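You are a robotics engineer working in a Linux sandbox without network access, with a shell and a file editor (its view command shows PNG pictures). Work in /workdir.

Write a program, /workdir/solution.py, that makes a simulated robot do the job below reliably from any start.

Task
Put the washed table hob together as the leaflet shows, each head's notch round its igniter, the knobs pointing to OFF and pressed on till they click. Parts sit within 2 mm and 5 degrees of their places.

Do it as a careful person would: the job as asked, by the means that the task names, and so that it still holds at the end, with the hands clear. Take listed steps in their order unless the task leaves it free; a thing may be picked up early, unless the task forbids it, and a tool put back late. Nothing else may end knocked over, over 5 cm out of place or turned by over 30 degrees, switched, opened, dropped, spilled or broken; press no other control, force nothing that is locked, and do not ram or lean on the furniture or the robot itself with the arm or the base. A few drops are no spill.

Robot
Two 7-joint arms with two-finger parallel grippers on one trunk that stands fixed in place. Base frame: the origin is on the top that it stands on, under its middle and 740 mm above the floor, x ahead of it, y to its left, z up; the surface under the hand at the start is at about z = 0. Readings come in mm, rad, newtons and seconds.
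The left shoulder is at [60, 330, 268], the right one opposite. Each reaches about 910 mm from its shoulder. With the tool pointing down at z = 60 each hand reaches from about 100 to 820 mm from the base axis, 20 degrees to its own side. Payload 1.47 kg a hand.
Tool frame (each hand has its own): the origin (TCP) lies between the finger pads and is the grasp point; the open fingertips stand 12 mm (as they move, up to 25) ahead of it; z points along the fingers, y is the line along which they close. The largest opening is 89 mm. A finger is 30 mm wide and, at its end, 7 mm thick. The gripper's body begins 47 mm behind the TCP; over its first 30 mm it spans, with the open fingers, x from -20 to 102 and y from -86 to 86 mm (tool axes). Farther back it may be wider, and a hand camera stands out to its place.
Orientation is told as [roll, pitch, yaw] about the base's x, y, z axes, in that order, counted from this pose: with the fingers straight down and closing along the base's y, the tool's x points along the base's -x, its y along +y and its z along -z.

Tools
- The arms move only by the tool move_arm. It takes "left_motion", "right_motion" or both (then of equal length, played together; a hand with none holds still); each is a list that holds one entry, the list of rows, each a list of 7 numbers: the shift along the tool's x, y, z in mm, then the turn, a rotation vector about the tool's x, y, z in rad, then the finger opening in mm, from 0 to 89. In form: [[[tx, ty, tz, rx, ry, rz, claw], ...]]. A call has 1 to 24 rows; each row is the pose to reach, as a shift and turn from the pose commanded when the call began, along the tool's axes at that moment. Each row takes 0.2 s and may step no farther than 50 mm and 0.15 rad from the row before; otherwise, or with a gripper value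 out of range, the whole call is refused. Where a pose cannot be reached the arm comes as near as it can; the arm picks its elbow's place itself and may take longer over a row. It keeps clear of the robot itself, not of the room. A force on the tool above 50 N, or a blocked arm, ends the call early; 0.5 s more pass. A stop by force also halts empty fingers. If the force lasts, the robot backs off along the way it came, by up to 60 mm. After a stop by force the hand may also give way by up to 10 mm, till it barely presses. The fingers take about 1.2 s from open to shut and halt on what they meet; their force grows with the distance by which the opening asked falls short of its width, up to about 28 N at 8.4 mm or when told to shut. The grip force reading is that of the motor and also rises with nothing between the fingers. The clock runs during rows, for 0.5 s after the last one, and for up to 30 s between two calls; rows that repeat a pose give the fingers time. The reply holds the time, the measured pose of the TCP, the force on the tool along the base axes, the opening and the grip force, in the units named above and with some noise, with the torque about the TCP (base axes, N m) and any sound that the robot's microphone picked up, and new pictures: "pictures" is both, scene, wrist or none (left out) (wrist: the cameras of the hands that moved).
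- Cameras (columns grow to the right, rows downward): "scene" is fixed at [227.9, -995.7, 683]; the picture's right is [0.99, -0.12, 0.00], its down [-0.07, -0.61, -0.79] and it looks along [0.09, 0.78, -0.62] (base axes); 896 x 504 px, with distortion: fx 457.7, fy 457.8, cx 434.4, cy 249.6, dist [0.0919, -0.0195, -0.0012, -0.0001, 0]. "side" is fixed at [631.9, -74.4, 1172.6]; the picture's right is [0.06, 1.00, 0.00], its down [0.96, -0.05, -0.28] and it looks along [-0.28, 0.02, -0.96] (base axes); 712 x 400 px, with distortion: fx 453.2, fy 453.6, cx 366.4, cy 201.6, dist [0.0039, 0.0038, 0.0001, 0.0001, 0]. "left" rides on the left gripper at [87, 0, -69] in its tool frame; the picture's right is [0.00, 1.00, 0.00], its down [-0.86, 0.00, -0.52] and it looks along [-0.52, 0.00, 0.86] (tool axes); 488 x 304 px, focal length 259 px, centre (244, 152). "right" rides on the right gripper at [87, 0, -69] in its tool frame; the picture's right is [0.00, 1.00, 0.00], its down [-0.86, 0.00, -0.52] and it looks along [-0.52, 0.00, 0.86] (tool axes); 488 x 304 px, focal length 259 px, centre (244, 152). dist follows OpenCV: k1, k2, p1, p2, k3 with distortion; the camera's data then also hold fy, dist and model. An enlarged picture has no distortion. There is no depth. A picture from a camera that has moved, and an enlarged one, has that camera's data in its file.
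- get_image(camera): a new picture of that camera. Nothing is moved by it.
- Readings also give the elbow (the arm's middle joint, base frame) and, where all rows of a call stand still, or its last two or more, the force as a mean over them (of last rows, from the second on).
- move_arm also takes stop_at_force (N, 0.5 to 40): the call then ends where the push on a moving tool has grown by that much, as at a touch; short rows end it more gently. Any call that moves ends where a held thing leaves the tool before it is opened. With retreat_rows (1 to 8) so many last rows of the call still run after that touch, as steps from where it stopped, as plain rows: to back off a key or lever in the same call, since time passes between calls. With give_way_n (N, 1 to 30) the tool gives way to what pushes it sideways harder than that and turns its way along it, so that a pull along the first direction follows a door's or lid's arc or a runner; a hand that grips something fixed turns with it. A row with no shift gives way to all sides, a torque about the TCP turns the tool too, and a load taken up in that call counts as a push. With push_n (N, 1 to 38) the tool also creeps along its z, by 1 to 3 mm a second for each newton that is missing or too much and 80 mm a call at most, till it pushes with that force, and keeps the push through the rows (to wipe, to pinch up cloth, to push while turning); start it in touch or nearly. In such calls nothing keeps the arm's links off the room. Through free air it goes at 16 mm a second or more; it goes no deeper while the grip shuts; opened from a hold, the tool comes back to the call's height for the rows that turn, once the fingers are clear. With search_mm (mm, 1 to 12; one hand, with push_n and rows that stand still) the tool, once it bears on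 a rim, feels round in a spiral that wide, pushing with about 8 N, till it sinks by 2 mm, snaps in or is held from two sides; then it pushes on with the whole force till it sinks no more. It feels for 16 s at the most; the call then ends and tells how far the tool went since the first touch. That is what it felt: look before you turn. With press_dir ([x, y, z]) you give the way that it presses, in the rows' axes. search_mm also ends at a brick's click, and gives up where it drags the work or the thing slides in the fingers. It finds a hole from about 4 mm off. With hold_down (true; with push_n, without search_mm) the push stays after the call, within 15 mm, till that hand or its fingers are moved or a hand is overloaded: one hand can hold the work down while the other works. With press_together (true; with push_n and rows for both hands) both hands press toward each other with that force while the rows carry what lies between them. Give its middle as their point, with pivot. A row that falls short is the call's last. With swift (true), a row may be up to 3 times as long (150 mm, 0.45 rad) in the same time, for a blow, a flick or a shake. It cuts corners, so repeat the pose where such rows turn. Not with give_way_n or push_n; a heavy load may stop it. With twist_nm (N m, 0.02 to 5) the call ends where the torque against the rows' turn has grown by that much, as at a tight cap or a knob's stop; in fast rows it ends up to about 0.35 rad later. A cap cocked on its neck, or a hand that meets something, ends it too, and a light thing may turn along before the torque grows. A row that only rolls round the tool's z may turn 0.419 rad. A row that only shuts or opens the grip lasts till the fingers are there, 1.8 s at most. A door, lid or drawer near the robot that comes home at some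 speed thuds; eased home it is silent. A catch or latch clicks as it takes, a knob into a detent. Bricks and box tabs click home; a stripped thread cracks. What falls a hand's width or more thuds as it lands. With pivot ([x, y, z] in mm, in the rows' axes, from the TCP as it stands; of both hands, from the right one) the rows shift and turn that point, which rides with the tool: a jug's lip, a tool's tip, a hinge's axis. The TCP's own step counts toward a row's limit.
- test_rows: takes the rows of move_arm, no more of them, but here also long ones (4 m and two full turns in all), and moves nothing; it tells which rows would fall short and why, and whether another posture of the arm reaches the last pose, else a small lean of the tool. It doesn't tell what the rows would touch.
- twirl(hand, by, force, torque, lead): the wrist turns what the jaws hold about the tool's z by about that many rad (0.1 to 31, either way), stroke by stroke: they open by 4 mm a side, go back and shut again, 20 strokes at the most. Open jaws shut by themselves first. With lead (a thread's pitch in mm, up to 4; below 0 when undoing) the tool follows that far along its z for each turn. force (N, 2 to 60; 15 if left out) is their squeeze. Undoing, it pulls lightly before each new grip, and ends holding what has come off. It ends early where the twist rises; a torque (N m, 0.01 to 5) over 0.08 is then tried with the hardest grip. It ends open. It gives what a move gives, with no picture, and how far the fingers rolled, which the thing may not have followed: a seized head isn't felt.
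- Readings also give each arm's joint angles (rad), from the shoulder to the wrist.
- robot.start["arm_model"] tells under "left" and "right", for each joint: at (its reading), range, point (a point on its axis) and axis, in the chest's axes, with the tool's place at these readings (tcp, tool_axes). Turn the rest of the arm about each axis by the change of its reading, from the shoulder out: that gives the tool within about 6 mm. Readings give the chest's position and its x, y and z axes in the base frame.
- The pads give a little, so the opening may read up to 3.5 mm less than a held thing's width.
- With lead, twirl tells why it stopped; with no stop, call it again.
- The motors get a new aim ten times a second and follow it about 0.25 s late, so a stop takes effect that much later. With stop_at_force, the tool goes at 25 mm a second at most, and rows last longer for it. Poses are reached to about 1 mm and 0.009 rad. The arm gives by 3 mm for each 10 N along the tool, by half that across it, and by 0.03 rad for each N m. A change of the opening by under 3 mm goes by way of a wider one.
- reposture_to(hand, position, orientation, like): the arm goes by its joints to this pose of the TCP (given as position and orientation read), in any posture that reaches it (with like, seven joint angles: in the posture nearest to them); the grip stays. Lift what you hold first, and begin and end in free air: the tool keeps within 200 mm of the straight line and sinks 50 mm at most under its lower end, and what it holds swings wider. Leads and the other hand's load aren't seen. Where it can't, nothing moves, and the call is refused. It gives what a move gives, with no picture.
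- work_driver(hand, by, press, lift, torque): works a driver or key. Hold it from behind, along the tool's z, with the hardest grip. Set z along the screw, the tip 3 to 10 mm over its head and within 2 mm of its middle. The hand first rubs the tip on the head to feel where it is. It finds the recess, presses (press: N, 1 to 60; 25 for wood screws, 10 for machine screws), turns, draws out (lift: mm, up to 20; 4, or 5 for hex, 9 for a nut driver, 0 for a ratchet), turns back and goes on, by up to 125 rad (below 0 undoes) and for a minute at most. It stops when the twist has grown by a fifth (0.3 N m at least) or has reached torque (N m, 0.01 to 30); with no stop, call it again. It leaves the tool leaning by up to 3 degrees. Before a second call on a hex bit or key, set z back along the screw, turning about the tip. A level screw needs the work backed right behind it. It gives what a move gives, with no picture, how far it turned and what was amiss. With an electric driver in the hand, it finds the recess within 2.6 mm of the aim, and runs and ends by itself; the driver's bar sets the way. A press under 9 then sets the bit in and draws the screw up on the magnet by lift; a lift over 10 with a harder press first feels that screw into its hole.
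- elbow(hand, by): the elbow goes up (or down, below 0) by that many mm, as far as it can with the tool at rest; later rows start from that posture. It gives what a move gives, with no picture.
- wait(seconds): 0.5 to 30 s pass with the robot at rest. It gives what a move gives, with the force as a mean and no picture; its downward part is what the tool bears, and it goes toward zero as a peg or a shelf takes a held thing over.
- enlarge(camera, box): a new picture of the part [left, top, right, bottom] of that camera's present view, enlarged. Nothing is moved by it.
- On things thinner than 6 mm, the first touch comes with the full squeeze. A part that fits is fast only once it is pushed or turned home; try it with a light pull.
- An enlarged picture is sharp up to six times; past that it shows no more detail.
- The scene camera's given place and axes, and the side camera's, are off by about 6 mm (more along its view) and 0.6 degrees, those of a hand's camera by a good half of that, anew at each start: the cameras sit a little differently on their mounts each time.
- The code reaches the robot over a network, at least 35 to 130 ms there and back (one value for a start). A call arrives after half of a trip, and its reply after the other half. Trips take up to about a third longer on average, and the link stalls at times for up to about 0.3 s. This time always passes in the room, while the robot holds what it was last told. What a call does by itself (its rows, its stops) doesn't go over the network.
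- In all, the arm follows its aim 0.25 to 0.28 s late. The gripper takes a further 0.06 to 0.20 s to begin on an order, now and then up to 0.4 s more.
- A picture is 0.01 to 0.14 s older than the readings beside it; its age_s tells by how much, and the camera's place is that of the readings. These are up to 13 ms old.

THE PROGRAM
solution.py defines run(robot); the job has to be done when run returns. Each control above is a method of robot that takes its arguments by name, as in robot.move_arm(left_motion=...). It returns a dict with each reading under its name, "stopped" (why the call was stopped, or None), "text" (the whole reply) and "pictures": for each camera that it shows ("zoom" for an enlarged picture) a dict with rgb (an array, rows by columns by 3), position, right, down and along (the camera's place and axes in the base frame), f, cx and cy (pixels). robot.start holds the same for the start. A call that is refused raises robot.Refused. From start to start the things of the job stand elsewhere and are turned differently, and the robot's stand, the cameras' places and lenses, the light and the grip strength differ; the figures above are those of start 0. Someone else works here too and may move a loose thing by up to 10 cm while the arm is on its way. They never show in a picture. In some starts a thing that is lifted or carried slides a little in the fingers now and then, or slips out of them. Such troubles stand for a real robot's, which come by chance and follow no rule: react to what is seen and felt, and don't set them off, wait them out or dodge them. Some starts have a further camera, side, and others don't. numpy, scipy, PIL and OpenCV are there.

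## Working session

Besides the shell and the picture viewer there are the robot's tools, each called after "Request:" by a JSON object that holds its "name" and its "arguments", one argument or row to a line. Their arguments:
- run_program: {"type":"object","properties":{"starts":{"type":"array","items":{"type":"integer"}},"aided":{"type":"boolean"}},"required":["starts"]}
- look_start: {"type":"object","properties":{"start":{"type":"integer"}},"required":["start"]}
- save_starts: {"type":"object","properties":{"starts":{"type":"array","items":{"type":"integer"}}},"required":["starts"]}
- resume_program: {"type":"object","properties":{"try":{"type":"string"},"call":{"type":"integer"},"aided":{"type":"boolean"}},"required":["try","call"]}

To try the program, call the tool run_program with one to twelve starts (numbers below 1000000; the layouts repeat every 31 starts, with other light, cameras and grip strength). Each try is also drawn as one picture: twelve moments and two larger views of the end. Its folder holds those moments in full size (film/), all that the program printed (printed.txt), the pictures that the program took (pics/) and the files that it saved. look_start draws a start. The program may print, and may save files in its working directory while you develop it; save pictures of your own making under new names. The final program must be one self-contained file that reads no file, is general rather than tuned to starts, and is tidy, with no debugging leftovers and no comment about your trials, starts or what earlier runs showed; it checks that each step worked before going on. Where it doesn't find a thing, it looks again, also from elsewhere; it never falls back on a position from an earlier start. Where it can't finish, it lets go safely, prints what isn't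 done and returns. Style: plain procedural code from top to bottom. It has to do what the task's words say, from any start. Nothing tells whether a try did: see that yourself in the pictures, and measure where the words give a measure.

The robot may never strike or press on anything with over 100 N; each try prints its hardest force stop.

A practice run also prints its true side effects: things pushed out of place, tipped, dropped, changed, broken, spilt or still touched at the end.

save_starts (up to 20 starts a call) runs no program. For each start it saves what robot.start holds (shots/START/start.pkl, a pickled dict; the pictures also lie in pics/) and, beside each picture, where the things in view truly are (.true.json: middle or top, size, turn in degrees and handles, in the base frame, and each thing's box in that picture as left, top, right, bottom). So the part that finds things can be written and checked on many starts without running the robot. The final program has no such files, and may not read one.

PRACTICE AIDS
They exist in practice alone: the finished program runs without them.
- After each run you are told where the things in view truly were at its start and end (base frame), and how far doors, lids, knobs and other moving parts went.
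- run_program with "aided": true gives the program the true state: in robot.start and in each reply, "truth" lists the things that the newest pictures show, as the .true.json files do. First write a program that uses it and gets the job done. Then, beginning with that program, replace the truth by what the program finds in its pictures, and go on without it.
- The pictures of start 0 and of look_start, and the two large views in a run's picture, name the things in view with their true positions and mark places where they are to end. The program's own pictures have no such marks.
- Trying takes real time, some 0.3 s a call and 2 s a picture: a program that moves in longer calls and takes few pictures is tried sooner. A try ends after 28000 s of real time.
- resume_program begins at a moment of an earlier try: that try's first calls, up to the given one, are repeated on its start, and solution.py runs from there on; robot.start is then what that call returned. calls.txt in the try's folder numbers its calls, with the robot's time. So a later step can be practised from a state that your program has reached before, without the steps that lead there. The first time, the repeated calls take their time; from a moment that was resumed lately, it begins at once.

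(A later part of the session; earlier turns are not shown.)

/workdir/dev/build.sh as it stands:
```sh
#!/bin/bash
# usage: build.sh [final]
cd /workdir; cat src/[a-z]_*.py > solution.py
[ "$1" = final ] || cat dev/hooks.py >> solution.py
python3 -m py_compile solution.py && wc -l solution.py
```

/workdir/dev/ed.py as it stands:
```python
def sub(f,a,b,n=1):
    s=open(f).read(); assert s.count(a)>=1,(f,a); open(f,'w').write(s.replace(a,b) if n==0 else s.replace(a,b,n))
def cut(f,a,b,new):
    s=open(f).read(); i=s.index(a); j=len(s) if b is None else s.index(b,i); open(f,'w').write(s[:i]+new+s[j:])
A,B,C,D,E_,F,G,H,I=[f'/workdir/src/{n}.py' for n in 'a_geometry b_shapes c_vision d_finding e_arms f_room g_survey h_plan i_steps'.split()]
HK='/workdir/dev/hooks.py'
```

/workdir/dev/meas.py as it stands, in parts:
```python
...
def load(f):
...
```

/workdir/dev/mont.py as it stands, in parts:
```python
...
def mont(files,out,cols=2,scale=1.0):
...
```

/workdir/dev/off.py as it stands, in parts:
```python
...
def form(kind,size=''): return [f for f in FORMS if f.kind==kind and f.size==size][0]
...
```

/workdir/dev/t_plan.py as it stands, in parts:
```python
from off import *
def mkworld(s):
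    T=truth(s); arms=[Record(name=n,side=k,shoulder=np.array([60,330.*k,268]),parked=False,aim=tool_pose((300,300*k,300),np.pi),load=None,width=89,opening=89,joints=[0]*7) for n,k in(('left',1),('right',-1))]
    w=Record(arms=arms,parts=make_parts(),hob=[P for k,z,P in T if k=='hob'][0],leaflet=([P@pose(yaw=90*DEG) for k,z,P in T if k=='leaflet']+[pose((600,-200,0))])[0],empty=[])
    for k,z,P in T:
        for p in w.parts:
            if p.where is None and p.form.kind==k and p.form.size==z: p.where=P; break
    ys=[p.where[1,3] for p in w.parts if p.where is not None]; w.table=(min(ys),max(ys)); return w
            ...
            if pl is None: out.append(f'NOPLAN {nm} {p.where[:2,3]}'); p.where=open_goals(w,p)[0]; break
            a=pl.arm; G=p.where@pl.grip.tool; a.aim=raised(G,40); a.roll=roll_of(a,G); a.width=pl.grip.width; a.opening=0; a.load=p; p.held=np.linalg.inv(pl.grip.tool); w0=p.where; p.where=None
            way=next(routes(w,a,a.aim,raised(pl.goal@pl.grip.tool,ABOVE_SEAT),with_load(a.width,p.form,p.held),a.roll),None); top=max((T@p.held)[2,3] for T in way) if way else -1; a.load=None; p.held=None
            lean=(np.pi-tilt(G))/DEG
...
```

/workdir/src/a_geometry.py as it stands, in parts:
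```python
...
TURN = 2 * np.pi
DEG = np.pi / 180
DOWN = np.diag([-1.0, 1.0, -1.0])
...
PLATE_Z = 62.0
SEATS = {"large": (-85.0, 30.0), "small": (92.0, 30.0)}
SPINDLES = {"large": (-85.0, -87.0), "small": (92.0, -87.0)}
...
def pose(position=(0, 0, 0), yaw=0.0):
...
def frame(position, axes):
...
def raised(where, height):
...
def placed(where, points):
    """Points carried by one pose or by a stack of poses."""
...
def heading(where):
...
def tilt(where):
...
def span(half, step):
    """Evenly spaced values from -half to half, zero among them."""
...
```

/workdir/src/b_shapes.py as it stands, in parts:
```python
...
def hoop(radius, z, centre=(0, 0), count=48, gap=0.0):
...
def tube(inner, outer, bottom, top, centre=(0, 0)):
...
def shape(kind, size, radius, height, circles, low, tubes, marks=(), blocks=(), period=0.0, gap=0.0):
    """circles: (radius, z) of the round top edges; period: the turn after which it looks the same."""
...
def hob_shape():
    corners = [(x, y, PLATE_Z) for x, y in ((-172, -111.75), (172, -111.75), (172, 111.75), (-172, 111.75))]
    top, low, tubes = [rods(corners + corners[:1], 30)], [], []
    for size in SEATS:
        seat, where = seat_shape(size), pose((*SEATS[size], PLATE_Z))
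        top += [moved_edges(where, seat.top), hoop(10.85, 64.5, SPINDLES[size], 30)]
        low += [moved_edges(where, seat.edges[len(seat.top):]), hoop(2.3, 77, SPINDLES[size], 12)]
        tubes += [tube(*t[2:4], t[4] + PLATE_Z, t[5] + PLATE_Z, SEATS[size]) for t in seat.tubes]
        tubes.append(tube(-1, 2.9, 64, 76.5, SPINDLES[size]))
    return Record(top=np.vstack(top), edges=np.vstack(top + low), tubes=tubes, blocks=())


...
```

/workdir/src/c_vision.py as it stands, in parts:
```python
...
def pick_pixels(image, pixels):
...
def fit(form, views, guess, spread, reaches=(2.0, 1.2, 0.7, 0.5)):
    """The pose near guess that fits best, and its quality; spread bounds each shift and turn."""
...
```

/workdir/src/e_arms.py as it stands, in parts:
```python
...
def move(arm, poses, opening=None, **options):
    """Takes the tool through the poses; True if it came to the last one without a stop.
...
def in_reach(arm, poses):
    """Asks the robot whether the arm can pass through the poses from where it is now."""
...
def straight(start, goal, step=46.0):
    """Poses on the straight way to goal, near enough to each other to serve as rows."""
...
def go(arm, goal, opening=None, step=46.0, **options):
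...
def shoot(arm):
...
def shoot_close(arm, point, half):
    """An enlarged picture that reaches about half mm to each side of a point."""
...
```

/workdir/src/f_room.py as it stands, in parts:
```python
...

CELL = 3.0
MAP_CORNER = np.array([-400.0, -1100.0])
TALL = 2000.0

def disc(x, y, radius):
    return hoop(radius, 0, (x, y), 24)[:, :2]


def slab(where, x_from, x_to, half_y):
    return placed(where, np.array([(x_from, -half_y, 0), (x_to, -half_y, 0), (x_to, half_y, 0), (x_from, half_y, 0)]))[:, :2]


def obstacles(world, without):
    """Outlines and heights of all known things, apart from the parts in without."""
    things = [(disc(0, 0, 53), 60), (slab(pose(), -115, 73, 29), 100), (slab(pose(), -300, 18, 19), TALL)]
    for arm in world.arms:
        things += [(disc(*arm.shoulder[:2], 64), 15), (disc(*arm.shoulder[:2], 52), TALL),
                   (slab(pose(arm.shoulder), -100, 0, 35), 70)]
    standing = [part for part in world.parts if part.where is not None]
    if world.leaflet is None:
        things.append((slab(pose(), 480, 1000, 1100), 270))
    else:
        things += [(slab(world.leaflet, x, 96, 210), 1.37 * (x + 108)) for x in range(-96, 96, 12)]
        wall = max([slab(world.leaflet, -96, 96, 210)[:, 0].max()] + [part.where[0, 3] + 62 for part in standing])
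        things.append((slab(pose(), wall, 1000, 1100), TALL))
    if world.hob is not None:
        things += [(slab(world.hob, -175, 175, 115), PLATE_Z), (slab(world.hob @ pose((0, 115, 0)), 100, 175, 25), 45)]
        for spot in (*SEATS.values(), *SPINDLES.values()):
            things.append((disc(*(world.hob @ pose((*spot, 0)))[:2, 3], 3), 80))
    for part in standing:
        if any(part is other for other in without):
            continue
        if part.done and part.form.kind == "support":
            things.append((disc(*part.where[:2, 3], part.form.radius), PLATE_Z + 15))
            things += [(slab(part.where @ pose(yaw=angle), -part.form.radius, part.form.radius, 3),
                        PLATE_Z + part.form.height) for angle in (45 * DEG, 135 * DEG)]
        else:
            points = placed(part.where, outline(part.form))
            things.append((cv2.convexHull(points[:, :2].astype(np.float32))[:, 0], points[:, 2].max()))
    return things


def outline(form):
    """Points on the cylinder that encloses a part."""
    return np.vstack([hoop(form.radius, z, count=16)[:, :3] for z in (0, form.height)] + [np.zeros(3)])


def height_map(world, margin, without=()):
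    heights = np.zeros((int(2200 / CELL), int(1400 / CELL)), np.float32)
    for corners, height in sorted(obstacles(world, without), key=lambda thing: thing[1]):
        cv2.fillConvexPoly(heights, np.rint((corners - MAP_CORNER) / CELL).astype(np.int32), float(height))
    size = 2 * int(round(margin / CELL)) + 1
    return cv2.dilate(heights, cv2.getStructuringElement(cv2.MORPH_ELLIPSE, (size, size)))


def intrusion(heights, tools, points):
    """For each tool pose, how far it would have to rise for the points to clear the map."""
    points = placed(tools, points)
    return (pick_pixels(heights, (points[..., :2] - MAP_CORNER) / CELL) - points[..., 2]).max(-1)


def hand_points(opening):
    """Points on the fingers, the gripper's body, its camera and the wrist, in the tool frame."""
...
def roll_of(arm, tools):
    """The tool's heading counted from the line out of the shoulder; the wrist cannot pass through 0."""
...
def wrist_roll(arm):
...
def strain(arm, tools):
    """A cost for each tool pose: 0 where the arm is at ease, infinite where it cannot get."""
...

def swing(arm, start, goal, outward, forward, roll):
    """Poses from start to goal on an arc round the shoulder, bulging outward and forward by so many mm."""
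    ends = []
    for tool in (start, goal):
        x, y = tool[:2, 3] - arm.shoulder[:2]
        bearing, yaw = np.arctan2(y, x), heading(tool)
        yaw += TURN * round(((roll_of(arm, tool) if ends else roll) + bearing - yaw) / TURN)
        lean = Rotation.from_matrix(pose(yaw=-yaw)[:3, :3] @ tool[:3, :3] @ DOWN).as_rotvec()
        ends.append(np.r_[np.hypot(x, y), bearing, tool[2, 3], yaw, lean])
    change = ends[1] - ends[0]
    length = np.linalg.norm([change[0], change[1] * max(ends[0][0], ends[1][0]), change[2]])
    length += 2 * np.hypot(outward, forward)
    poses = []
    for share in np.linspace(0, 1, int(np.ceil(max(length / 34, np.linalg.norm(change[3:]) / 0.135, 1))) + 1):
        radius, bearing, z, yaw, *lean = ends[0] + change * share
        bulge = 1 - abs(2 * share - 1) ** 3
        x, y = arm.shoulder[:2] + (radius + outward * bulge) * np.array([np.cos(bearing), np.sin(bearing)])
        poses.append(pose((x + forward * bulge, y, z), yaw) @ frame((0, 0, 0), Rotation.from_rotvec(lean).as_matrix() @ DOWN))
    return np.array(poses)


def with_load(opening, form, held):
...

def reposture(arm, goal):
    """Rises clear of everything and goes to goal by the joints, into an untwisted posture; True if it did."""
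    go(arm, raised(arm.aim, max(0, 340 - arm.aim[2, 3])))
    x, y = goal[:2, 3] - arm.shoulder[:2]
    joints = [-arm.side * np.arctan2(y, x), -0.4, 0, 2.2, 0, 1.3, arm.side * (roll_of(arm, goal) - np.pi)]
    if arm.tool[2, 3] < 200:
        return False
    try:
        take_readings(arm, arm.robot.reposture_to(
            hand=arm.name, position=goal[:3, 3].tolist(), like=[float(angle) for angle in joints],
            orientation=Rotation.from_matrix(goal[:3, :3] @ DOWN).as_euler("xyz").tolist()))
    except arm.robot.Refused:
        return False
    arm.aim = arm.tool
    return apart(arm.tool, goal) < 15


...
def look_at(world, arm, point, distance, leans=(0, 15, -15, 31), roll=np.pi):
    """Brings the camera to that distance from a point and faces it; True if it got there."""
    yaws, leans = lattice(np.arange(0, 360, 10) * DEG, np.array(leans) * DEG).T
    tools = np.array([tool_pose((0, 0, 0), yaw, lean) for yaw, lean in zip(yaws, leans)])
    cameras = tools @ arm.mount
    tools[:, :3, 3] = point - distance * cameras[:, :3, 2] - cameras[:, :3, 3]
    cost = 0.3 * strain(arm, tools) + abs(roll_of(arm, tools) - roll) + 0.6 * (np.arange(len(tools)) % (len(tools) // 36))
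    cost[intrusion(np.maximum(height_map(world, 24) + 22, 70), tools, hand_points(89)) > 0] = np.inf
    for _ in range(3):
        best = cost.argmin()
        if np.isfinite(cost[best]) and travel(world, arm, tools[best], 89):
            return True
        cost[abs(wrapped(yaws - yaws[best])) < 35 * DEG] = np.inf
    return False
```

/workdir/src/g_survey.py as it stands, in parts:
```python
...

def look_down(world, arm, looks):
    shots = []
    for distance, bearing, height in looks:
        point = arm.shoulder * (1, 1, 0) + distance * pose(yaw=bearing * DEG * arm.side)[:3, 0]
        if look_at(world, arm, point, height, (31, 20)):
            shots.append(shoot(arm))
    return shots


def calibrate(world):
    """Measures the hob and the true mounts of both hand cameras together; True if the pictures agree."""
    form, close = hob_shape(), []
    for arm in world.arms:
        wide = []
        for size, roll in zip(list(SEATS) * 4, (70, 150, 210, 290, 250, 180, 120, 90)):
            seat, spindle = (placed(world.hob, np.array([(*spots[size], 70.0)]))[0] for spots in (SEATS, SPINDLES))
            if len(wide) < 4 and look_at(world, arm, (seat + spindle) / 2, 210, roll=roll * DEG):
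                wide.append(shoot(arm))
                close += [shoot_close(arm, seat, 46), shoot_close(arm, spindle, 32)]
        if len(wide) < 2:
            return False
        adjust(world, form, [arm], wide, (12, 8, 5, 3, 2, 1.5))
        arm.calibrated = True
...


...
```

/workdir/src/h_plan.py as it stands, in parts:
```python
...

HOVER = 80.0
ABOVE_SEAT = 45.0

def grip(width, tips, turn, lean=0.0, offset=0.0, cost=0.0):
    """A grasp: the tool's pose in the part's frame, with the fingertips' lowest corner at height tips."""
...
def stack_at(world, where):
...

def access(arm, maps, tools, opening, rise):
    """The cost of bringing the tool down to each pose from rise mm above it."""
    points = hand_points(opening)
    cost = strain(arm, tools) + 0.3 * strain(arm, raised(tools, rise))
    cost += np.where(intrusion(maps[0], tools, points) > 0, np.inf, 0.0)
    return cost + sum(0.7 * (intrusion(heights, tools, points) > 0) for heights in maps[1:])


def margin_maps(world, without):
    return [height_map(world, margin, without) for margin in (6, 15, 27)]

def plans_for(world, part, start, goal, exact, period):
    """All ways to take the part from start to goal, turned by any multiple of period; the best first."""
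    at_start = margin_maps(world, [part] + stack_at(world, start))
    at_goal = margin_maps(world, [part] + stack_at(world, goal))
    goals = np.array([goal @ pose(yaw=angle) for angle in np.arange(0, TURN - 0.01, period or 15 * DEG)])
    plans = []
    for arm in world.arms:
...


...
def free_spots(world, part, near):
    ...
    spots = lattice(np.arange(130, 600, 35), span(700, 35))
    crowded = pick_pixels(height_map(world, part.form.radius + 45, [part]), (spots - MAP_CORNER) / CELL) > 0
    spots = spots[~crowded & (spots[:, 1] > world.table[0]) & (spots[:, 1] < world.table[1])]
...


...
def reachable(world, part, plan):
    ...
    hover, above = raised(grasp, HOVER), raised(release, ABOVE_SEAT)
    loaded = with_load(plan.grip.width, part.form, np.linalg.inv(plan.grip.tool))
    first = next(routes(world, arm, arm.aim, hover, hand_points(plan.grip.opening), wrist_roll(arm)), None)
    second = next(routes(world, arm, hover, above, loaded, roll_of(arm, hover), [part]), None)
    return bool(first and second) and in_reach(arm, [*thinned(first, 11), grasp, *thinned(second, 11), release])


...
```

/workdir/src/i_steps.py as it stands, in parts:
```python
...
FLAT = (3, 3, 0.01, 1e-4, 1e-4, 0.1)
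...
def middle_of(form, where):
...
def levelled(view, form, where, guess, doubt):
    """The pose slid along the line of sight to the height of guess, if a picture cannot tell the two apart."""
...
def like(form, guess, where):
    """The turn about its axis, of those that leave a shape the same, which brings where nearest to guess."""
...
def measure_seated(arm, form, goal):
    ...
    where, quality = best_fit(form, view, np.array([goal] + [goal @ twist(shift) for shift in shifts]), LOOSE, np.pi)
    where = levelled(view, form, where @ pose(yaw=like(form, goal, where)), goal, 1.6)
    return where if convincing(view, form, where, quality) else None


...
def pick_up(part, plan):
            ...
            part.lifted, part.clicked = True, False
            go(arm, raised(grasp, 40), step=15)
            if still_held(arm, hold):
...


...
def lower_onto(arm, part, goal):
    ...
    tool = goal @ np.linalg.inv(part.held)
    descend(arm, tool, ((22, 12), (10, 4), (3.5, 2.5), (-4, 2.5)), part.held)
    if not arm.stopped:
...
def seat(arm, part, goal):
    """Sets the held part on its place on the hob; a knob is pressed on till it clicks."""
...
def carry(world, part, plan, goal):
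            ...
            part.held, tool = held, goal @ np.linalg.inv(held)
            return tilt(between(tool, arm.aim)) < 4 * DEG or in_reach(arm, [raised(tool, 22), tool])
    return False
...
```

View /workdir/view/a.png

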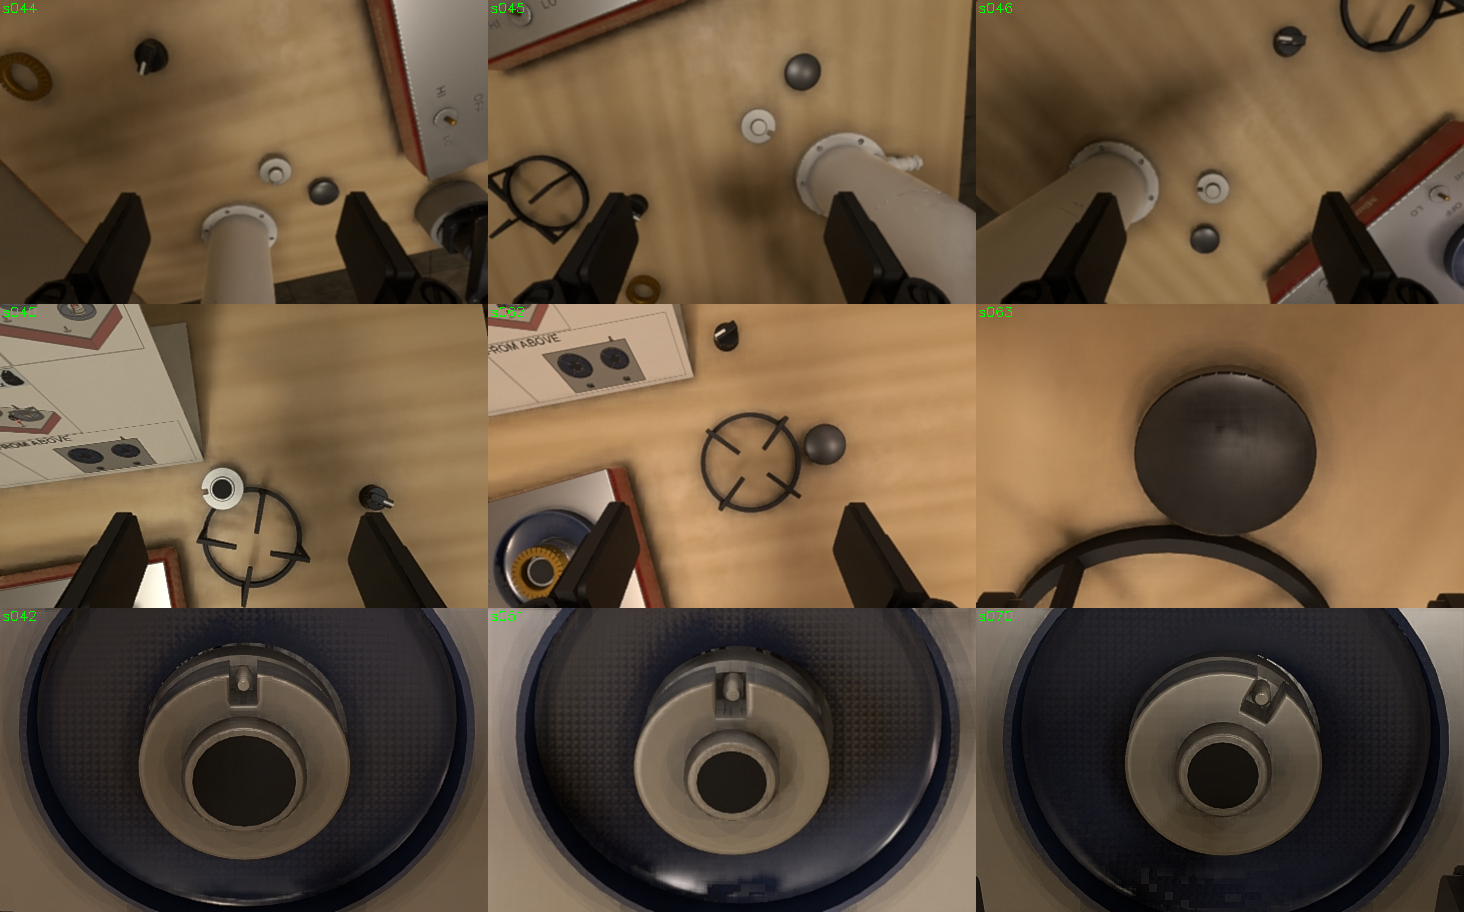

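```bash
cd /workdir; rm -rf src_v1; cp -r src src_v2; python3 - <<'E'
exec(open('/workdir/dev/ed.py').read())
cut(F,'def disc(','def outline(','''def disc(x, y, radius):
    return hoop(radius, 0, (x, y), 24)[:, :2]


def slab(where, x_from, x_to, half_y):
    corners = [(x_from, -half_y, 0), (x_to, -half_y, 0), (x_to, half_y, 0), (x_from, half_y, 0)]
    return placed(where, np.array(corners))[:, :2]


def solids(form, where):
    """Heights and outlines of the tubes and blocks of an upright shape."""
    for x, y, inner, outer, _, top in form.tubes:
        x, y, z = placed(where, np.array([(x, y, top)]))[0]
        yield z, [disc(x, y, radius) for radius in (outer, inner) if radius > 0]
    for inside, low, high in form.blocks:
        yield where[2, 3] + high[2], [slab(where @ inside, low[0], high[0], high[1])]


def obstacles(world, without, fine):
    """Heights and outlines of all known things but the parts in without; parts count as solid unless fine."""
    things = [(60, disc(0, 0, 53)), (100, slab(pose(), -115, 73, 29)), (TALL, slab(pose(), -300, 18, 19))]
    for arm in world.arms:
        things += [(15, disc(*arm.shoulder[:2], 64)), (TALL, disc(*arm.shoulder[:2], 52)),
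                   (70, slab(pose(arm.shoulder), -100, 0, 35))]
    standing = [part for part in world.parts if part.where is not None]
    if world.leaflet is None:
        things.append((270, slab(pose(), 480, 1000, 1100)))
    else:
        things += [(1.37 * (x + 108), slab(world.leaflet, x, 96, 210)) for x in range(-96, 96, 12)]
        wall = max([slab(world.leaflet, -96, 96, 210)[:, 0].max()] + [part.where[0, 3] + 62 for part in standing])
        things.append((TALL, slab(pose(), wall, 1000, 1100)))
    if world.hob is not None:
        things += [(PLATE_Z, slab(world.hob, -175, 175, 115)), (45, slab(world.hob @ pose((0, 115, 0)), 100, 175, 25))]
    things = [(height, [corners]) for height, corners in things]
    if world.hob is not None:
        things += solids(hob_shape(), world.hob)
    for part in standing:
        if any(part is other for other in without):
            continue
        if fine and tilt(part.where) < 5 * DEG:
            things += solids(part.form, part.where)
        else:
            points = placed(part.where, outline(part.form))
            things.append((points[:, 2].max(), [cv2.convexHull(points[:, :2].astype(np.float32))[:, 0]]))
    return things


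''')
cut(F,'def height_map(','def intrusion(','''def height_maps(world, margins, without=(), fine=False):
    """Maps on which everything is wider by each of the margins."""
    heights = np.zeros((int(2200 / CELL), int(1400 / CELL)), np.float32)
    for height, outlines in sorted(obstacles(world, without, fine), key=lambda thing: thing[0]):
        cv2.fillPoly(heights, [np.rint((corners - MAP_CORNER) / CELL).astype(np.int32) for corners in outlines], float(height))
    sizes = [2 * int(round(margin / CELL)) + 1 for margin in margins]
    return [cv2.dilate(heights, cv2.getStructuringElement(cv2.MORPH_ELLIPSE, (size, size))) for size in sizes]


''')
sub(F,'CELL = 3.0','CELL = 2.5')
sub(F,'''np.maximum(height_map(world, 24) + 22, 70), tools''','''np.maximum(height_maps(world, [22])[0] + 20, 70), tools''')
sub(B,'''        tubes.append(tube(-1, 2.9, 64, 76.5, SPINDLES[size]))''','''        tubes += [tube(-1, 2.9, 64, 76.5, SPINDLES[size]), tube(-1, 1.5, 70, 79.5, where[:2, 3] + (0, 4.42 - seat.radius))]''')
cut(F,'def swing(','def reposture(','''def swing(arm, start, goal, roll):
    """Poses from start to goal on an arc round the shoulder, the wrist turning on from roll."""
    ends = []
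    for tool in (start, goal):
        x, y = tool[:2, 3] - arm.shoulder[:2]
        bearing, yaw = np.arctan2(y, x), heading(tool)
        yaw += TURN * round(((roll_of(arm, tool) if ends else roll) + bearing - yaw) / TURN)
        lean = Rotation.from_matrix(pose(yaw=-yaw)[:3, :3] @ tool[:3, :3] @ DOWN).as_rotvec()
        ends.append(np.r_[np.hypot(x, y), bearing, tool[2, 3], yaw, lean])
    change = ends[1] - ends[0]
    length = np.linalg.norm([change[0], change[1] * max(ends[0][0], ends[1][0]), change[2]])
    poses = []
    for share in np.linspace(0, 1, int(np.ceil(max(length / 30, np.linalg.norm(change[3:]) / 0.135, 1))) + 1):
        radius, bearing, z, yaw, *lean = ends[0] + change * share
        position = (*(arm.shoulder[:2] + radius * np.array([np.cos(bearing), np.sin(bearing)])), z)
        poses.append(pose(position, yaw) @ frame((0, 0, 0), Rotation.from_rotvec(lean).as_matrix() @ DOWN))
    return np.array(poses)


def cheapest_track(places, costs):
    """One place out of each row of places, from the middle of the first row to the middle of the last."""
    lanes = np.arange(places.shape[1])
    total, choices = np.where(lanes == len(lanes) // 2, 0.0, np.inf), []
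    for k in range(1, len(places)):
        length = np.linalg.norm(places[k][:, None] - places[k - 1][None], axis=2) + 1
        sums = total + np.where(length < 56, length ** 1.2 * (costs[k][:, None] + costs[k - 1][None]), np.inf)
        choices.append(sums.argmin(1))
        total = sums.min(1)
    track = [len(lanes) // 2]
    for choice in reversed(choices):
        track.insert(0, choice[track[0]])
    return np.arange(len(places)), np.array(track)


def routes(world, arm, start, goal, opening, roll, load=None, held=None):
    """Ways from start to goal that keep the hand off everything, the best first.

    A load goes low and round other things, so that it falls only a little if it slips."""
    arc, points = swing(arm, start, goal, roll), hand_points(opening)
    along = np.gradient(arc[:, :2, 3] @ (1, 1j)) + 1e-6
    shifts = np.outer(1j * along / abs(along), span(170, 10))
    tools = np.repeat(arc[:, None], shifts.shape[1], axis=1)
    tools[..., :2, 3] += np.stack([shifts.real, shifts.imag], -1)
    if load is not None:
        points = np.vstack([points, placed(held, outline(load.form))])
    needs = [tools[..., 2, 3] + intrusion(np.maximum(heights + 20, 70) if load is None else heights + 13, tools, points)
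             for heights in height_maps(world, (22, 12, 0), [load])]
    if load is None:
        needs = np.maximum(needs, tools[..., 2, 3])
    costs = needs + np.array([0, 30, 400])[:, None, None]
    tools[..., 2, 3] = np.choose(costs.argmin(0), needs)
    costs = 1 + (costs.min(0) - (costs.min() if load else arc[:, None, 2, 3])) / (15 if load else 60)
    if load is not None:
        x, y = tools[..., 0, 3], tools[..., 1, 3]
        costs += 20 * ((x < 60) | (y < world.table[0]) | (y > world.table[1]))
    ease, ways = np.minimum(strain(arm, tools), 100), []
    for care, stiffness in ((1, 0), (8, 0.01), (1, 1)):
        poses = tools[cheapest_track(tools[..., :2, 3], costs + care * ease + stiffness * abs(shifts))]
        z = np.r_[start[2, 3], poses[:, 2, 3], goal[2, 3]]
        distance = abs(np.arange(len(z))[:, None] - np.arange(len(z)))
        poses[:, 2, 3] = (z[None] - 45 * np.maximum(distance - 1, 0)).max(1)[1:-1]
        if z.max() < 700 and not any(np.allclose(poses, other) for other in ways):
            ways.append(poses)
            way = [start]
            for where in (*poses, goal):
                if not np.allclose(where, way[-1], atol=1e-3):
                    way += straight(way[-1], where, 49)
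            yield way[1:] + [goal]


def follow_route(world, arm, goal):
    held = arm.load.held if arm.load else None
    for way in routes(world, arm, arm.aim, goal, max(arm.width, arm.opening), wrist_roll(arm), arm.load, held):
        if in_reach(arm, way):
            return move(arm, way)
    return False


''')
sub(H,'ABOVE_SEAT = 45.0','ABOVE_SEAT = 27.0')
cut(H,'''    loaded = with_load''','''    return bool(first''','''    first = next(routes(world, arm, arm.aim, hover, plan.grip.opening, wrist_roll(arm)), None)
    second = next(routes(world, arm, raised(grasp, LIFT), above, plan.grip.width, roll_of(arm, hover),
                         part, np.linalg.inv(plan.grip.tool)), None)
''')
sub(H,'HOVER = 80.0','HOVER = 80.0\nLIFT = 14.0')
cut(H,'def access(','def plans_for(','''def access(arm, maps, tools, opening, rise):
    """The cost of bringing the tool down to each pose from rise mm above it."""
    points = hand_points(opening)
    cost = strain(arm, tools) + 0.3 * strain(arm, raised(tools, rise))
    return cost + sum(np.where(intrusion(heights, tools, points) > 0, price, 0)
                      for heights, price in zip(maps, (np.inf, 6, 0.7, 0.7)))


''')
sub(H,'''    at_start = margin_maps(world, [part] + stack_at(world, start))
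    at_goal = margin_maps(world, [part] + stack_at(world, goal))''','''    at_start, at_goal = (height_maps(world, (0, 5, 15, 27), [part] + stack_at(world, end), True) for end in (start, goal))''')
sub(H,'''pick_pixels(height_map(world, part.form.radius + 45, [part]), (spots''','''pick_pixels(height_maps(world, [part.form.radius + 45], [part])[0], (spots''')
sub(I,'go(arm, raised(grasp, 40), step=15)','go(arm, raised(grasp, LIFT if part.origin[2, 3] < 8 else ABOVE_SEAT), step=7)')
sub(I,'((22, 12), (10, 4), (3.5, 2.5), (-4, 2.5))','((20, 10), (11, 4), (3.5, 2.5), (-4, 2.5))')
sub(I,'[raised(tool, 22), tool]','[raised(tool, 20), tool]')
sub(I,'''    where = levelled(view, form, where @ pose(yaw=like(form, goal, where)), goal, 1.6)
''','''    where = where @ pose(yaw=like(form, goal, where))
    if tilt(goal) < 1 * DEG and tilt(where) < 3.5 * DEG and abs(where[2, 3] - goal[2, 3]) < 4.5:
        x, y, _ = middle_of(form, levelled(view, form, where, goal, 5))
        where = fit(form, [view], pose((x, y, goal[2, 3]), heading(where)), FLAT, (1.0, 0.7, 0.5))[0]
''')
# calibration at near and far stations; leaflet refined
sub(G,'''        for size, roll in zip(list(SEATS) * 4, (70, 150, 210, 290, 250, 180, 120, 90)):''','''        for size, (roll, distance) in zip(list(SEATS) * 5, STATIONS):''')
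sub(G,'''            if len(wide) < 4 and look_at(world, arm, (seat + spindle) / 2, 210, roll=roll * DEG):
                wide.append(shoot(arm))
                close += [shoot_close(arm, seat, 46), shoot_close(arm, spindle, 32)]
''','''            far = distance > 200
            if len(wide) < 6 and look_at(world, arm, (seat + spindle) / 2 if far else seat, distance, roll=roll * DEG):
                wide.append(shoot(arm))
                close += [shoot_close(arm, seat, 42)] + ([shoot_close(arm, spindle, 32)] if far else [])
''')
sub(G,'''

def look_down(''','''
# From where a camera looks at the hob to be calibrated: wrist roll and distance.
STATIONS = ((70, 250), (110, 140), (150, 140), (210, 250), (250, 140), (290, 140),
            (250, 250), (180, 140), (120, 140), (90, 250))


def look_down(''')
s=open('/workdir/dev/t_plan.py').read()
s=s.replace("raised(G,40)","raised(G,LIFT)").replace("with_load(a.width,p.form,p.held),a.roll)","a.width,a.roll,p,p.held)").replace("if way else -1;","if way else -1; WAYS.append((p.form,[T@p.held for T in way or []],height_maps(w,[0],[p],True)[0]));").replace("def mkworld","WAYS=[]\ndef mkworld").replace("top>165","top>140")
s+='''    if len(sys.argv)==2:
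        ims=[]
        for f,way,Hm in WAYS:
            im=cv2.applyColorMap(np.clip(Hm*2,0,255).astype('u1'),cv2.COLORMAP_BONE)
            for T in way: cv2.circle(im,tuple(((T[:2,3]-MAP_CORNER)/CELL).astype(int)),int(f.radius/CELL),(0,255,0) if T[2,3]<25 else (0,200,255) if T[2,3]<100 else (0,0,255),1)
            ims.append(im[100:780,130:470].transpose(1,0,2)[::-1,::-1].copy())
        mont(ims[:12],'/workdir/view/a.png',3,0.72)
'''
open('/workdir/dev/t_plan.py','w').write(s)
E
dev/build.sh; cd dev; python3 t_plan.py 1
```

```text
1500 solution.py
1 4s Shead[481, -153] r lean0 c10.9 top92; knob[7, 114] l lean0 c2.8 top92; knob[54, -522] r lean10 c3.6 top93;
```

View /workdir/view/a.png

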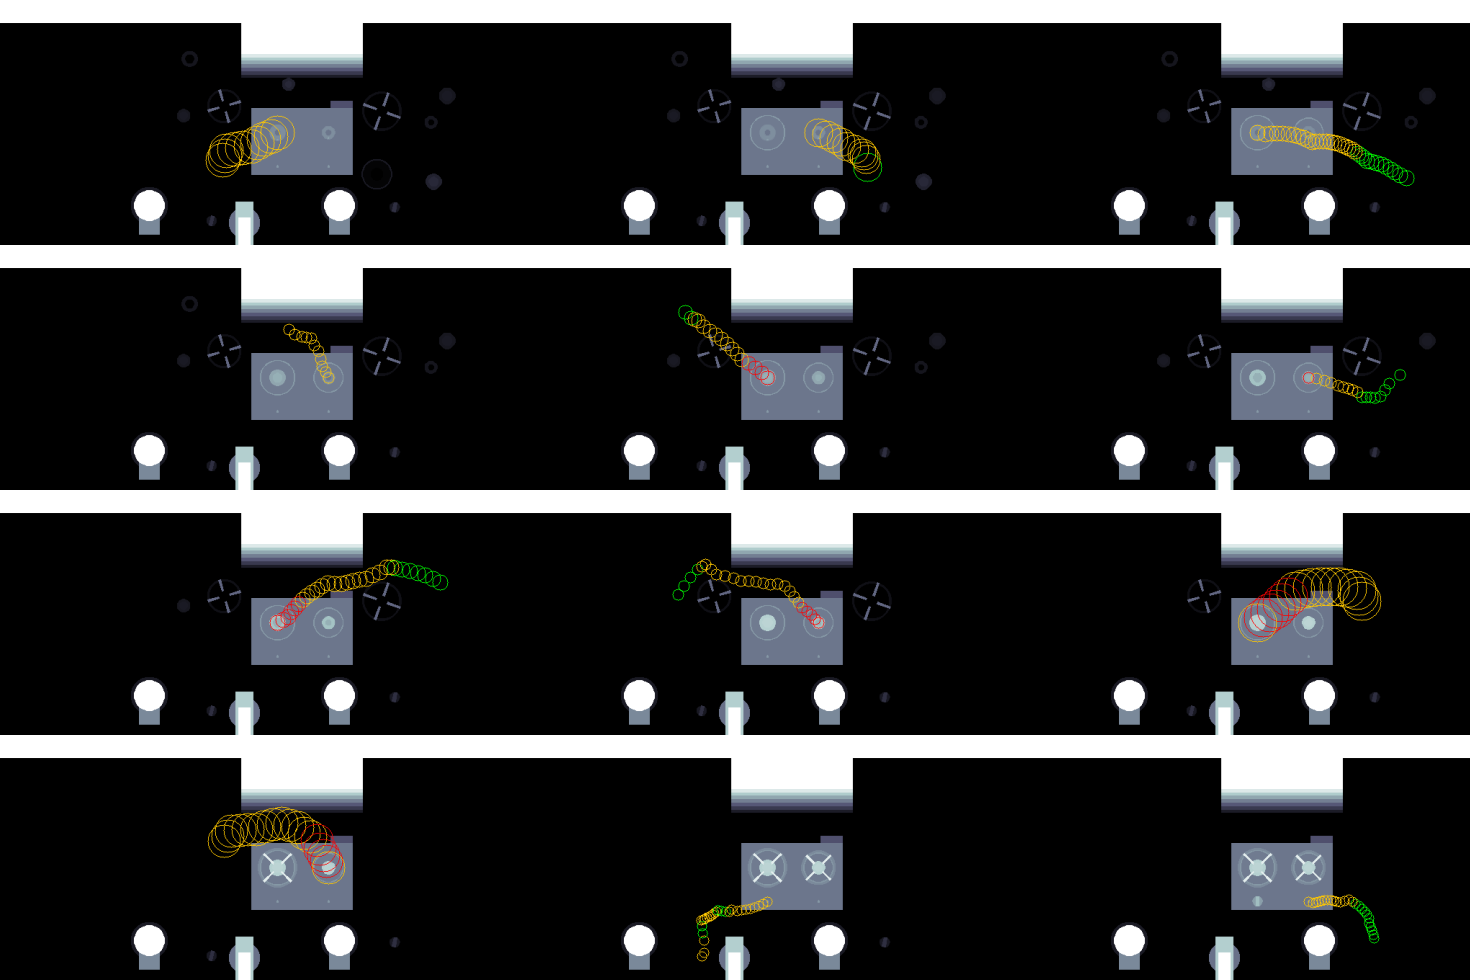

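```bash
cd /workdir; wc -l src/*.py dev/hooks.py; cat src/a_geometry.py src/b_shapes.py
```

```text
  106 src/a_geometry.py
  130 src/b_shapes.py
  188 src/c_vision.py
  115 src/d_finding.py
  113 src/e_arms.py
  236 src/f_room.py
  123 src/g_survey.py
  135 src/h_plan.py
  260 src/i_steps.py
   94 dev/hooks.py
 1500 total
"""Assembles a two-burner table hob from its loose parts.

The hand cameras find the hob, the leaflet stand and the parts by fitting edge
models to pictures.  Each part is then picked up, measured in the fingers, set
down by touch and checked in its place.  Lengths are in mm, angles in rad, and
poses are 4 x 4 matrices in the base frame unless another frame is named.
"""
from types import SimpleNamespace as Record

import cv2
import numpy as np
from scipy.optimize import least_squares
from scipy.spatial.transform import Rotation

TURN = 2 * np.pi
DEG = np.pi / 180
DOWN = np.diag([-1.0, 1.0, -1.0])

# The hob's own frame: origin on the table under the middle of the top plate,
# y from the knobs toward the burners, which is also where OFF is printed.
PLATE_Z = 62.0
SEATS = {"large": (-85.0, 30.0), "small": (92.0, 30.0)}
SPINDLES = {"large": (-85.0, -87.0), "small": (92.0, -87.0)}

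# The leaflet's steps in order: height and heading of each part on the hob.
STEPS = {
    "dish": (62.0, 0.0),
    "head": (63.0, -90 * DEG),
    "ring": (82.0, 0.0),
    "cap": (88.0, 0.0),
    "support": (62.0, 0.0),
    "knob": (65.0, 90 * DEG),
}


# ---------------------------------------------------------------- geometry

def pose(position=(0, 0, 0), yaw=0.0):
    result = np.eye(4)
    result[:2, :2] = [[np.cos(yaw), -np.sin(yaw)], [np.sin(yaw), np.cos(yaw)]]
    result[:3, 3] = position
    return result


def frame(position, axes):
    result = np.eye(4)
    result[:3, :3] = axes
    result[:3, 3] = position
    return result


def twist(values):
    """The pose given by a shift and a rotation vector."""
    return frame(values[:3], Rotation.from_rotvec(values[3:6]).as_matrix())


def untwist(where):
    return np.r_[where[:3, 3], Rotation.from_matrix(where[:3, :3]).as_rotvec()]


def between(a, b):
    """Pose b as seen from pose a."""
    return np.linalg.inv(a) @ b


def tool_pose(position, yaw=0.0, lean=0.0):
    """Fingers down, leaning about the line along which they close."""
    return frame(position, Rotation.from_euler("yz", [lean, yaw]).as_matrix() @ DOWN)


def raised(where, height):
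    return pose((0, 0, height)) @ where


def placed(where, points):
    """Points carried by one pose or by a stack of poses."""
    return points @ np.swapaxes(where[..., :3, :3], -1, -2) + where[..., None, :3, 3]


def heading(where):
    return np.arctan2(-where[..., 0, 1], where[..., 1, 1])


def tilt(where):
    return np.arccos(np.clip(where[2, 2], -1, 1))


def wrapped(angle, period=TURN):
    return (angle + period / 2) % period - period / 2


def apart(a, b):
    """Distance between two poses, seen from above."""
    return np.hypot(*(a[:2, 3] - b[:2, 3]))


def lattice(*axes):
    return np.stack(np.meshgrid(*axes, indexing="ij"), -1).reshape(-1, len(axes))


def span(half, step):
    """Evenly spaced values from -half to half, zero among them."""
    count = int(round(half / step))
    return np.arange(-count, count + 1) * step


# ------------------------------------------------------------------ shapes
# An edge is a row of points with their directions (n x 6).  A shape has top
# edges, which show from anywhere above, low edges, which its own tubes and
# blocks may hide, and marks, the edges that tell how it is turned.

def hoop(radius, z, centre=(0, 0), count=48, gap=0.0):
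    angle = gap + (np.arange(count) + 0.5) / count * (TURN - 2 * gap)
    cos, sin, zero = np.cos(angle), np.sin(angle), np.zeros(count)
    return np.c_[centre[0] + radius * cos, centre[1] + radius * sin, zero + z, -sin, cos, zero]


def rods(corners, count=8):
    """Straight edges from each corner to the next."""
    corners = np.array(corners, float)
    share = (np.arange(count)[:, None] + 0.5) / count
    return np.vstack([np.c_[a + (b - a) * share, np.tile((b - a) / np.linalg.norm(b - a), (count, 1))]
                      for a, b in zip(corners, corners[1:])])


def moved_edges(where, edges):
    return np.c_[placed(where, edges[:, :3]), edges[:, 3:] @ where[:3, :3].T]


def tube(inner, outer, bottom, top, centre=(0, 0)):
    return (*centre, inner, outer, bottom, top)


def shape(kind, size, radius, height, circles, low, tubes, marks=(), blocks=(), period=0.0, gap=0.0):
    """circles: (radius, z) of the round top edges; period: the turn after which it looks the same."""
    marks = np.vstack(marks) if len(marks) else np.zeros((0, 6))
    top = np.vstack([hoop(r, z, gap=gap if r == radius else 0.0) for r, z in circles])
    return Record(kind=kind, size=size, radius=radius, height=height, circles=circles, top=top, marks=marks,
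                  edges=np.vstack([top, marks, *low]), tubes=tubes, blocks=blocks, period=period)


def dish_shape(size):
    radius, hole = (61.0, 29.1) if size == "large" else (52.0, 23.5)
    return shape("dish", size, radius, 15.0, [(radius, 14.9), (hole, 2.3)],
                 [hoop(radius - 2, 14.9), hoop(radius, 0)],
                 [tube(radius - 2, radius, 0, 14.9), tube(hole, radius, 0, 2.3)])


def head_shape(size):
    """The notch lies on the x axis."""
    radius, boss, bore, root = (27.5, 16.45, 13.2, 19.2) if size == "large" else (22.0, 10.95, 7.7, 13.7)
    lip, gap = np.sqrt(radius ** 2 - 3.5 ** 2), np.arcsin(3.5 / radius)
    notch = rods([(lip, -3.5, 19), (root, -3.5, 19), (root, 3.5, 19), (lip, 3.5, 19)])
    jambs = [rods([(lip, side, 19), (lip, side, 8.5)]) for side in (-3.5, 3.5)]
    return shape("head", size, radius, 24.0, [(radius, 19.0), (bore, 24.0)],
                 [hoop(radius, 8.5, gap=gap), hoop(boss, 19), hoop(boss - 1.35, 24), *jambs],
                 [tube(-1, radius - 0.3, 8.5, 19), tube(-1, boss - 0.3, 18, 23.3)], [notch], period=TURN, gap=gap)


def ring_shape(size):
    radius, hole = (27.0, 17.1) if size == "large" else (21.45, 11.65)
    return shape("ring", size, radius, 12.0, [(radius, 12.0), (hole + 1, 12.0)],
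                 [hoop(radius, 0), hoop(hole, 1)], [tube(hole, radius, 1, 11), tube(hole + 1, radius, 0, 12)])


def cap_shape(size):
    radius = 27.85 if size == "large" else 22.35
    return shape("cap", size, radius, 15.0, [(radius, 13.2)], [hoop(radius, 6)],
                 [tube(-1, radius, 6, 13.2), tube(-1, 0.6 * radius, 6, 15)])


def support_shape(size):
    """The four arms lie on the diagonals."""
    radius, inner = (68.0, 62.2) if size == "large" else (59.0, 53.3)
    leg = inner + 1
    crest = rods([(radius, -2.8, 55.5), (20, -2.8, 55.5)]), rods([(radius, 2.8, 55.5), (20, 2.8, 55.5)])
    flank = [rods(corners, 5) for side in (-2.8, 2.8) for corners in (
        [(20, side, 48), (leg, side, 48), (leg, side, 8.5)], [(radius, side, 8.5), (radius, side, 55.5)])]
    arms = [pose(yaw=(k + 0.5) * TURN / 4) for k in range(4)]
    blocks = [(arm, start, (radius, 2.8, 55.5)) for arm in arms for start in ((20, -2.8, 48), (leg, -2.8, 0))]
    low = [hoop(radius, 0), hoop(inner, 0)] + [moved_edges(arm, edge) for arm in arms for edge in flank]
    return shape("support", size, radius, 55.5, [(radius, 8.5), (inner, 8.5)], low, [tube(inner, radius, 0, 8.5)],
                 [moved_edges(arm, edge) for arm in arms for edge in crest], blocks, TURN / 4)


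def knob_shape():
    """The white pointer lies on the x axis."""
    pointer = [rods([(2, side, 28), (15.9, side, 28)], 14) for side in (-1.35, 1.35)]
    pointer.append(rods([(2, -1, 28), (2, 1, 28)], 3))
    fin = [rods([(-14, side, z), (14, side, z)]) for side in (-5.7, 5.7) for z in (14.4, 27.4)]
    fin += [rods([(end, -3.5, 27.4), (end, 3.5, 27.4)], 4) for end in (-16.1, 16.1)]
    return shape("knob", "", 18.0, 28.0, [(16.9, 9.0)], [hoop(18, 0), hoop(16.4, 12.3), hoop(15, 14.4), *fin],
                 [tube(-1, 17.2, 0, 9.5), tube(-1, 16.4, 0, 12.3), tube(-1, 15, 0, 14.4)], pointer,
                 [(pose(), (-16.1, -5.4, 0), (16.1, 5.4, 27.4))], TURN)


def seat_shape(size):
    """The raised seat of a burner, standing on the hob's plate."""
    radius = 28.0 if size == "large" else 22.5
    igniter = hoop(1.5, 17.9, (0, 4.42 - radius), 10)
    return shape("seat", size, radius, 18.0, [(radius - 2, 10.0), (12.5, 10.0)],
                 [hoop(radius, 7.85), hoop(radius, 0), igniter], [tube(11, radius, 0, 7.85), tube(12.5, radius - 2, 0, 10)])


def hob_shape():
    corners = [(x, y, PLATE_Z) for x, y in ((-172, -111.75), (172, -111.75), (172, 111.75), (-172, 111.75))]
    top, low, tubes = [rods(corners + corners[:1], 30)], [], []
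    for size in SEATS:
        seat, where = seat_shape(size), pose((*SEATS[size], PLATE_Z))
        top += [moved_edges(where, seat.top), hoop(10.85, 64.5, SPINDLES[size], 30)]
        low += [moved_edges(where, seat.edges[len(seat.top):]), hoop(2.3, 77, SPINDLES[size], 12)]
        tubes += [tube(*t[2:4], t[4] + PLATE_Z, t[5] + PLATE_Z, SEATS[size]) for t in seat.tubes]
        tubes += [tube(-1, 2.9, 64, 76.5, SPINDLES[size]), tube(-1, 1.5, 70, 79.5, where[:2, 3] + (0, 4.42 - seat.radius))]
    return Record(top=np.vstack(top), edges=np.vstack(top + low), tubes=tubes, blocks=())


def leaflet_shape():
    """The printed face of the leaflet stand, which leans back along its x axis."""
    corners = [(-96, -210, 2), (-96, 210, 2), (96, 210, 265), (96, -210, 265)]
    edges = rods(corners + corners[:1], 24)
    return Record(top=edges, edges=edges, tubes=(), blocks=())


def tip_reach(opening):
    """How far the fingertips stand ahead of the tool's origin."""
    return np.sqrt(54.67 ** 2 - (opening / 2 - 9.5) ** 2) - 30


def finger_points(opening):
    """Corner points of one finger and its knuckle, in the tool frame."""
    tip, face = tip_reach(opening), opening / 2
    levels = ((0, 12.5, 6.5), (3, 15, 6.5), (9, 15, 11), (22, 16, 13), (36, 17, 16), (46, 19, 30), (60, 19, 34))
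    return np.array([(x, y, tip - back) for back, half, thick in levels
                     for x in (-half, 0, half) for y in (face, face + thick)])
```

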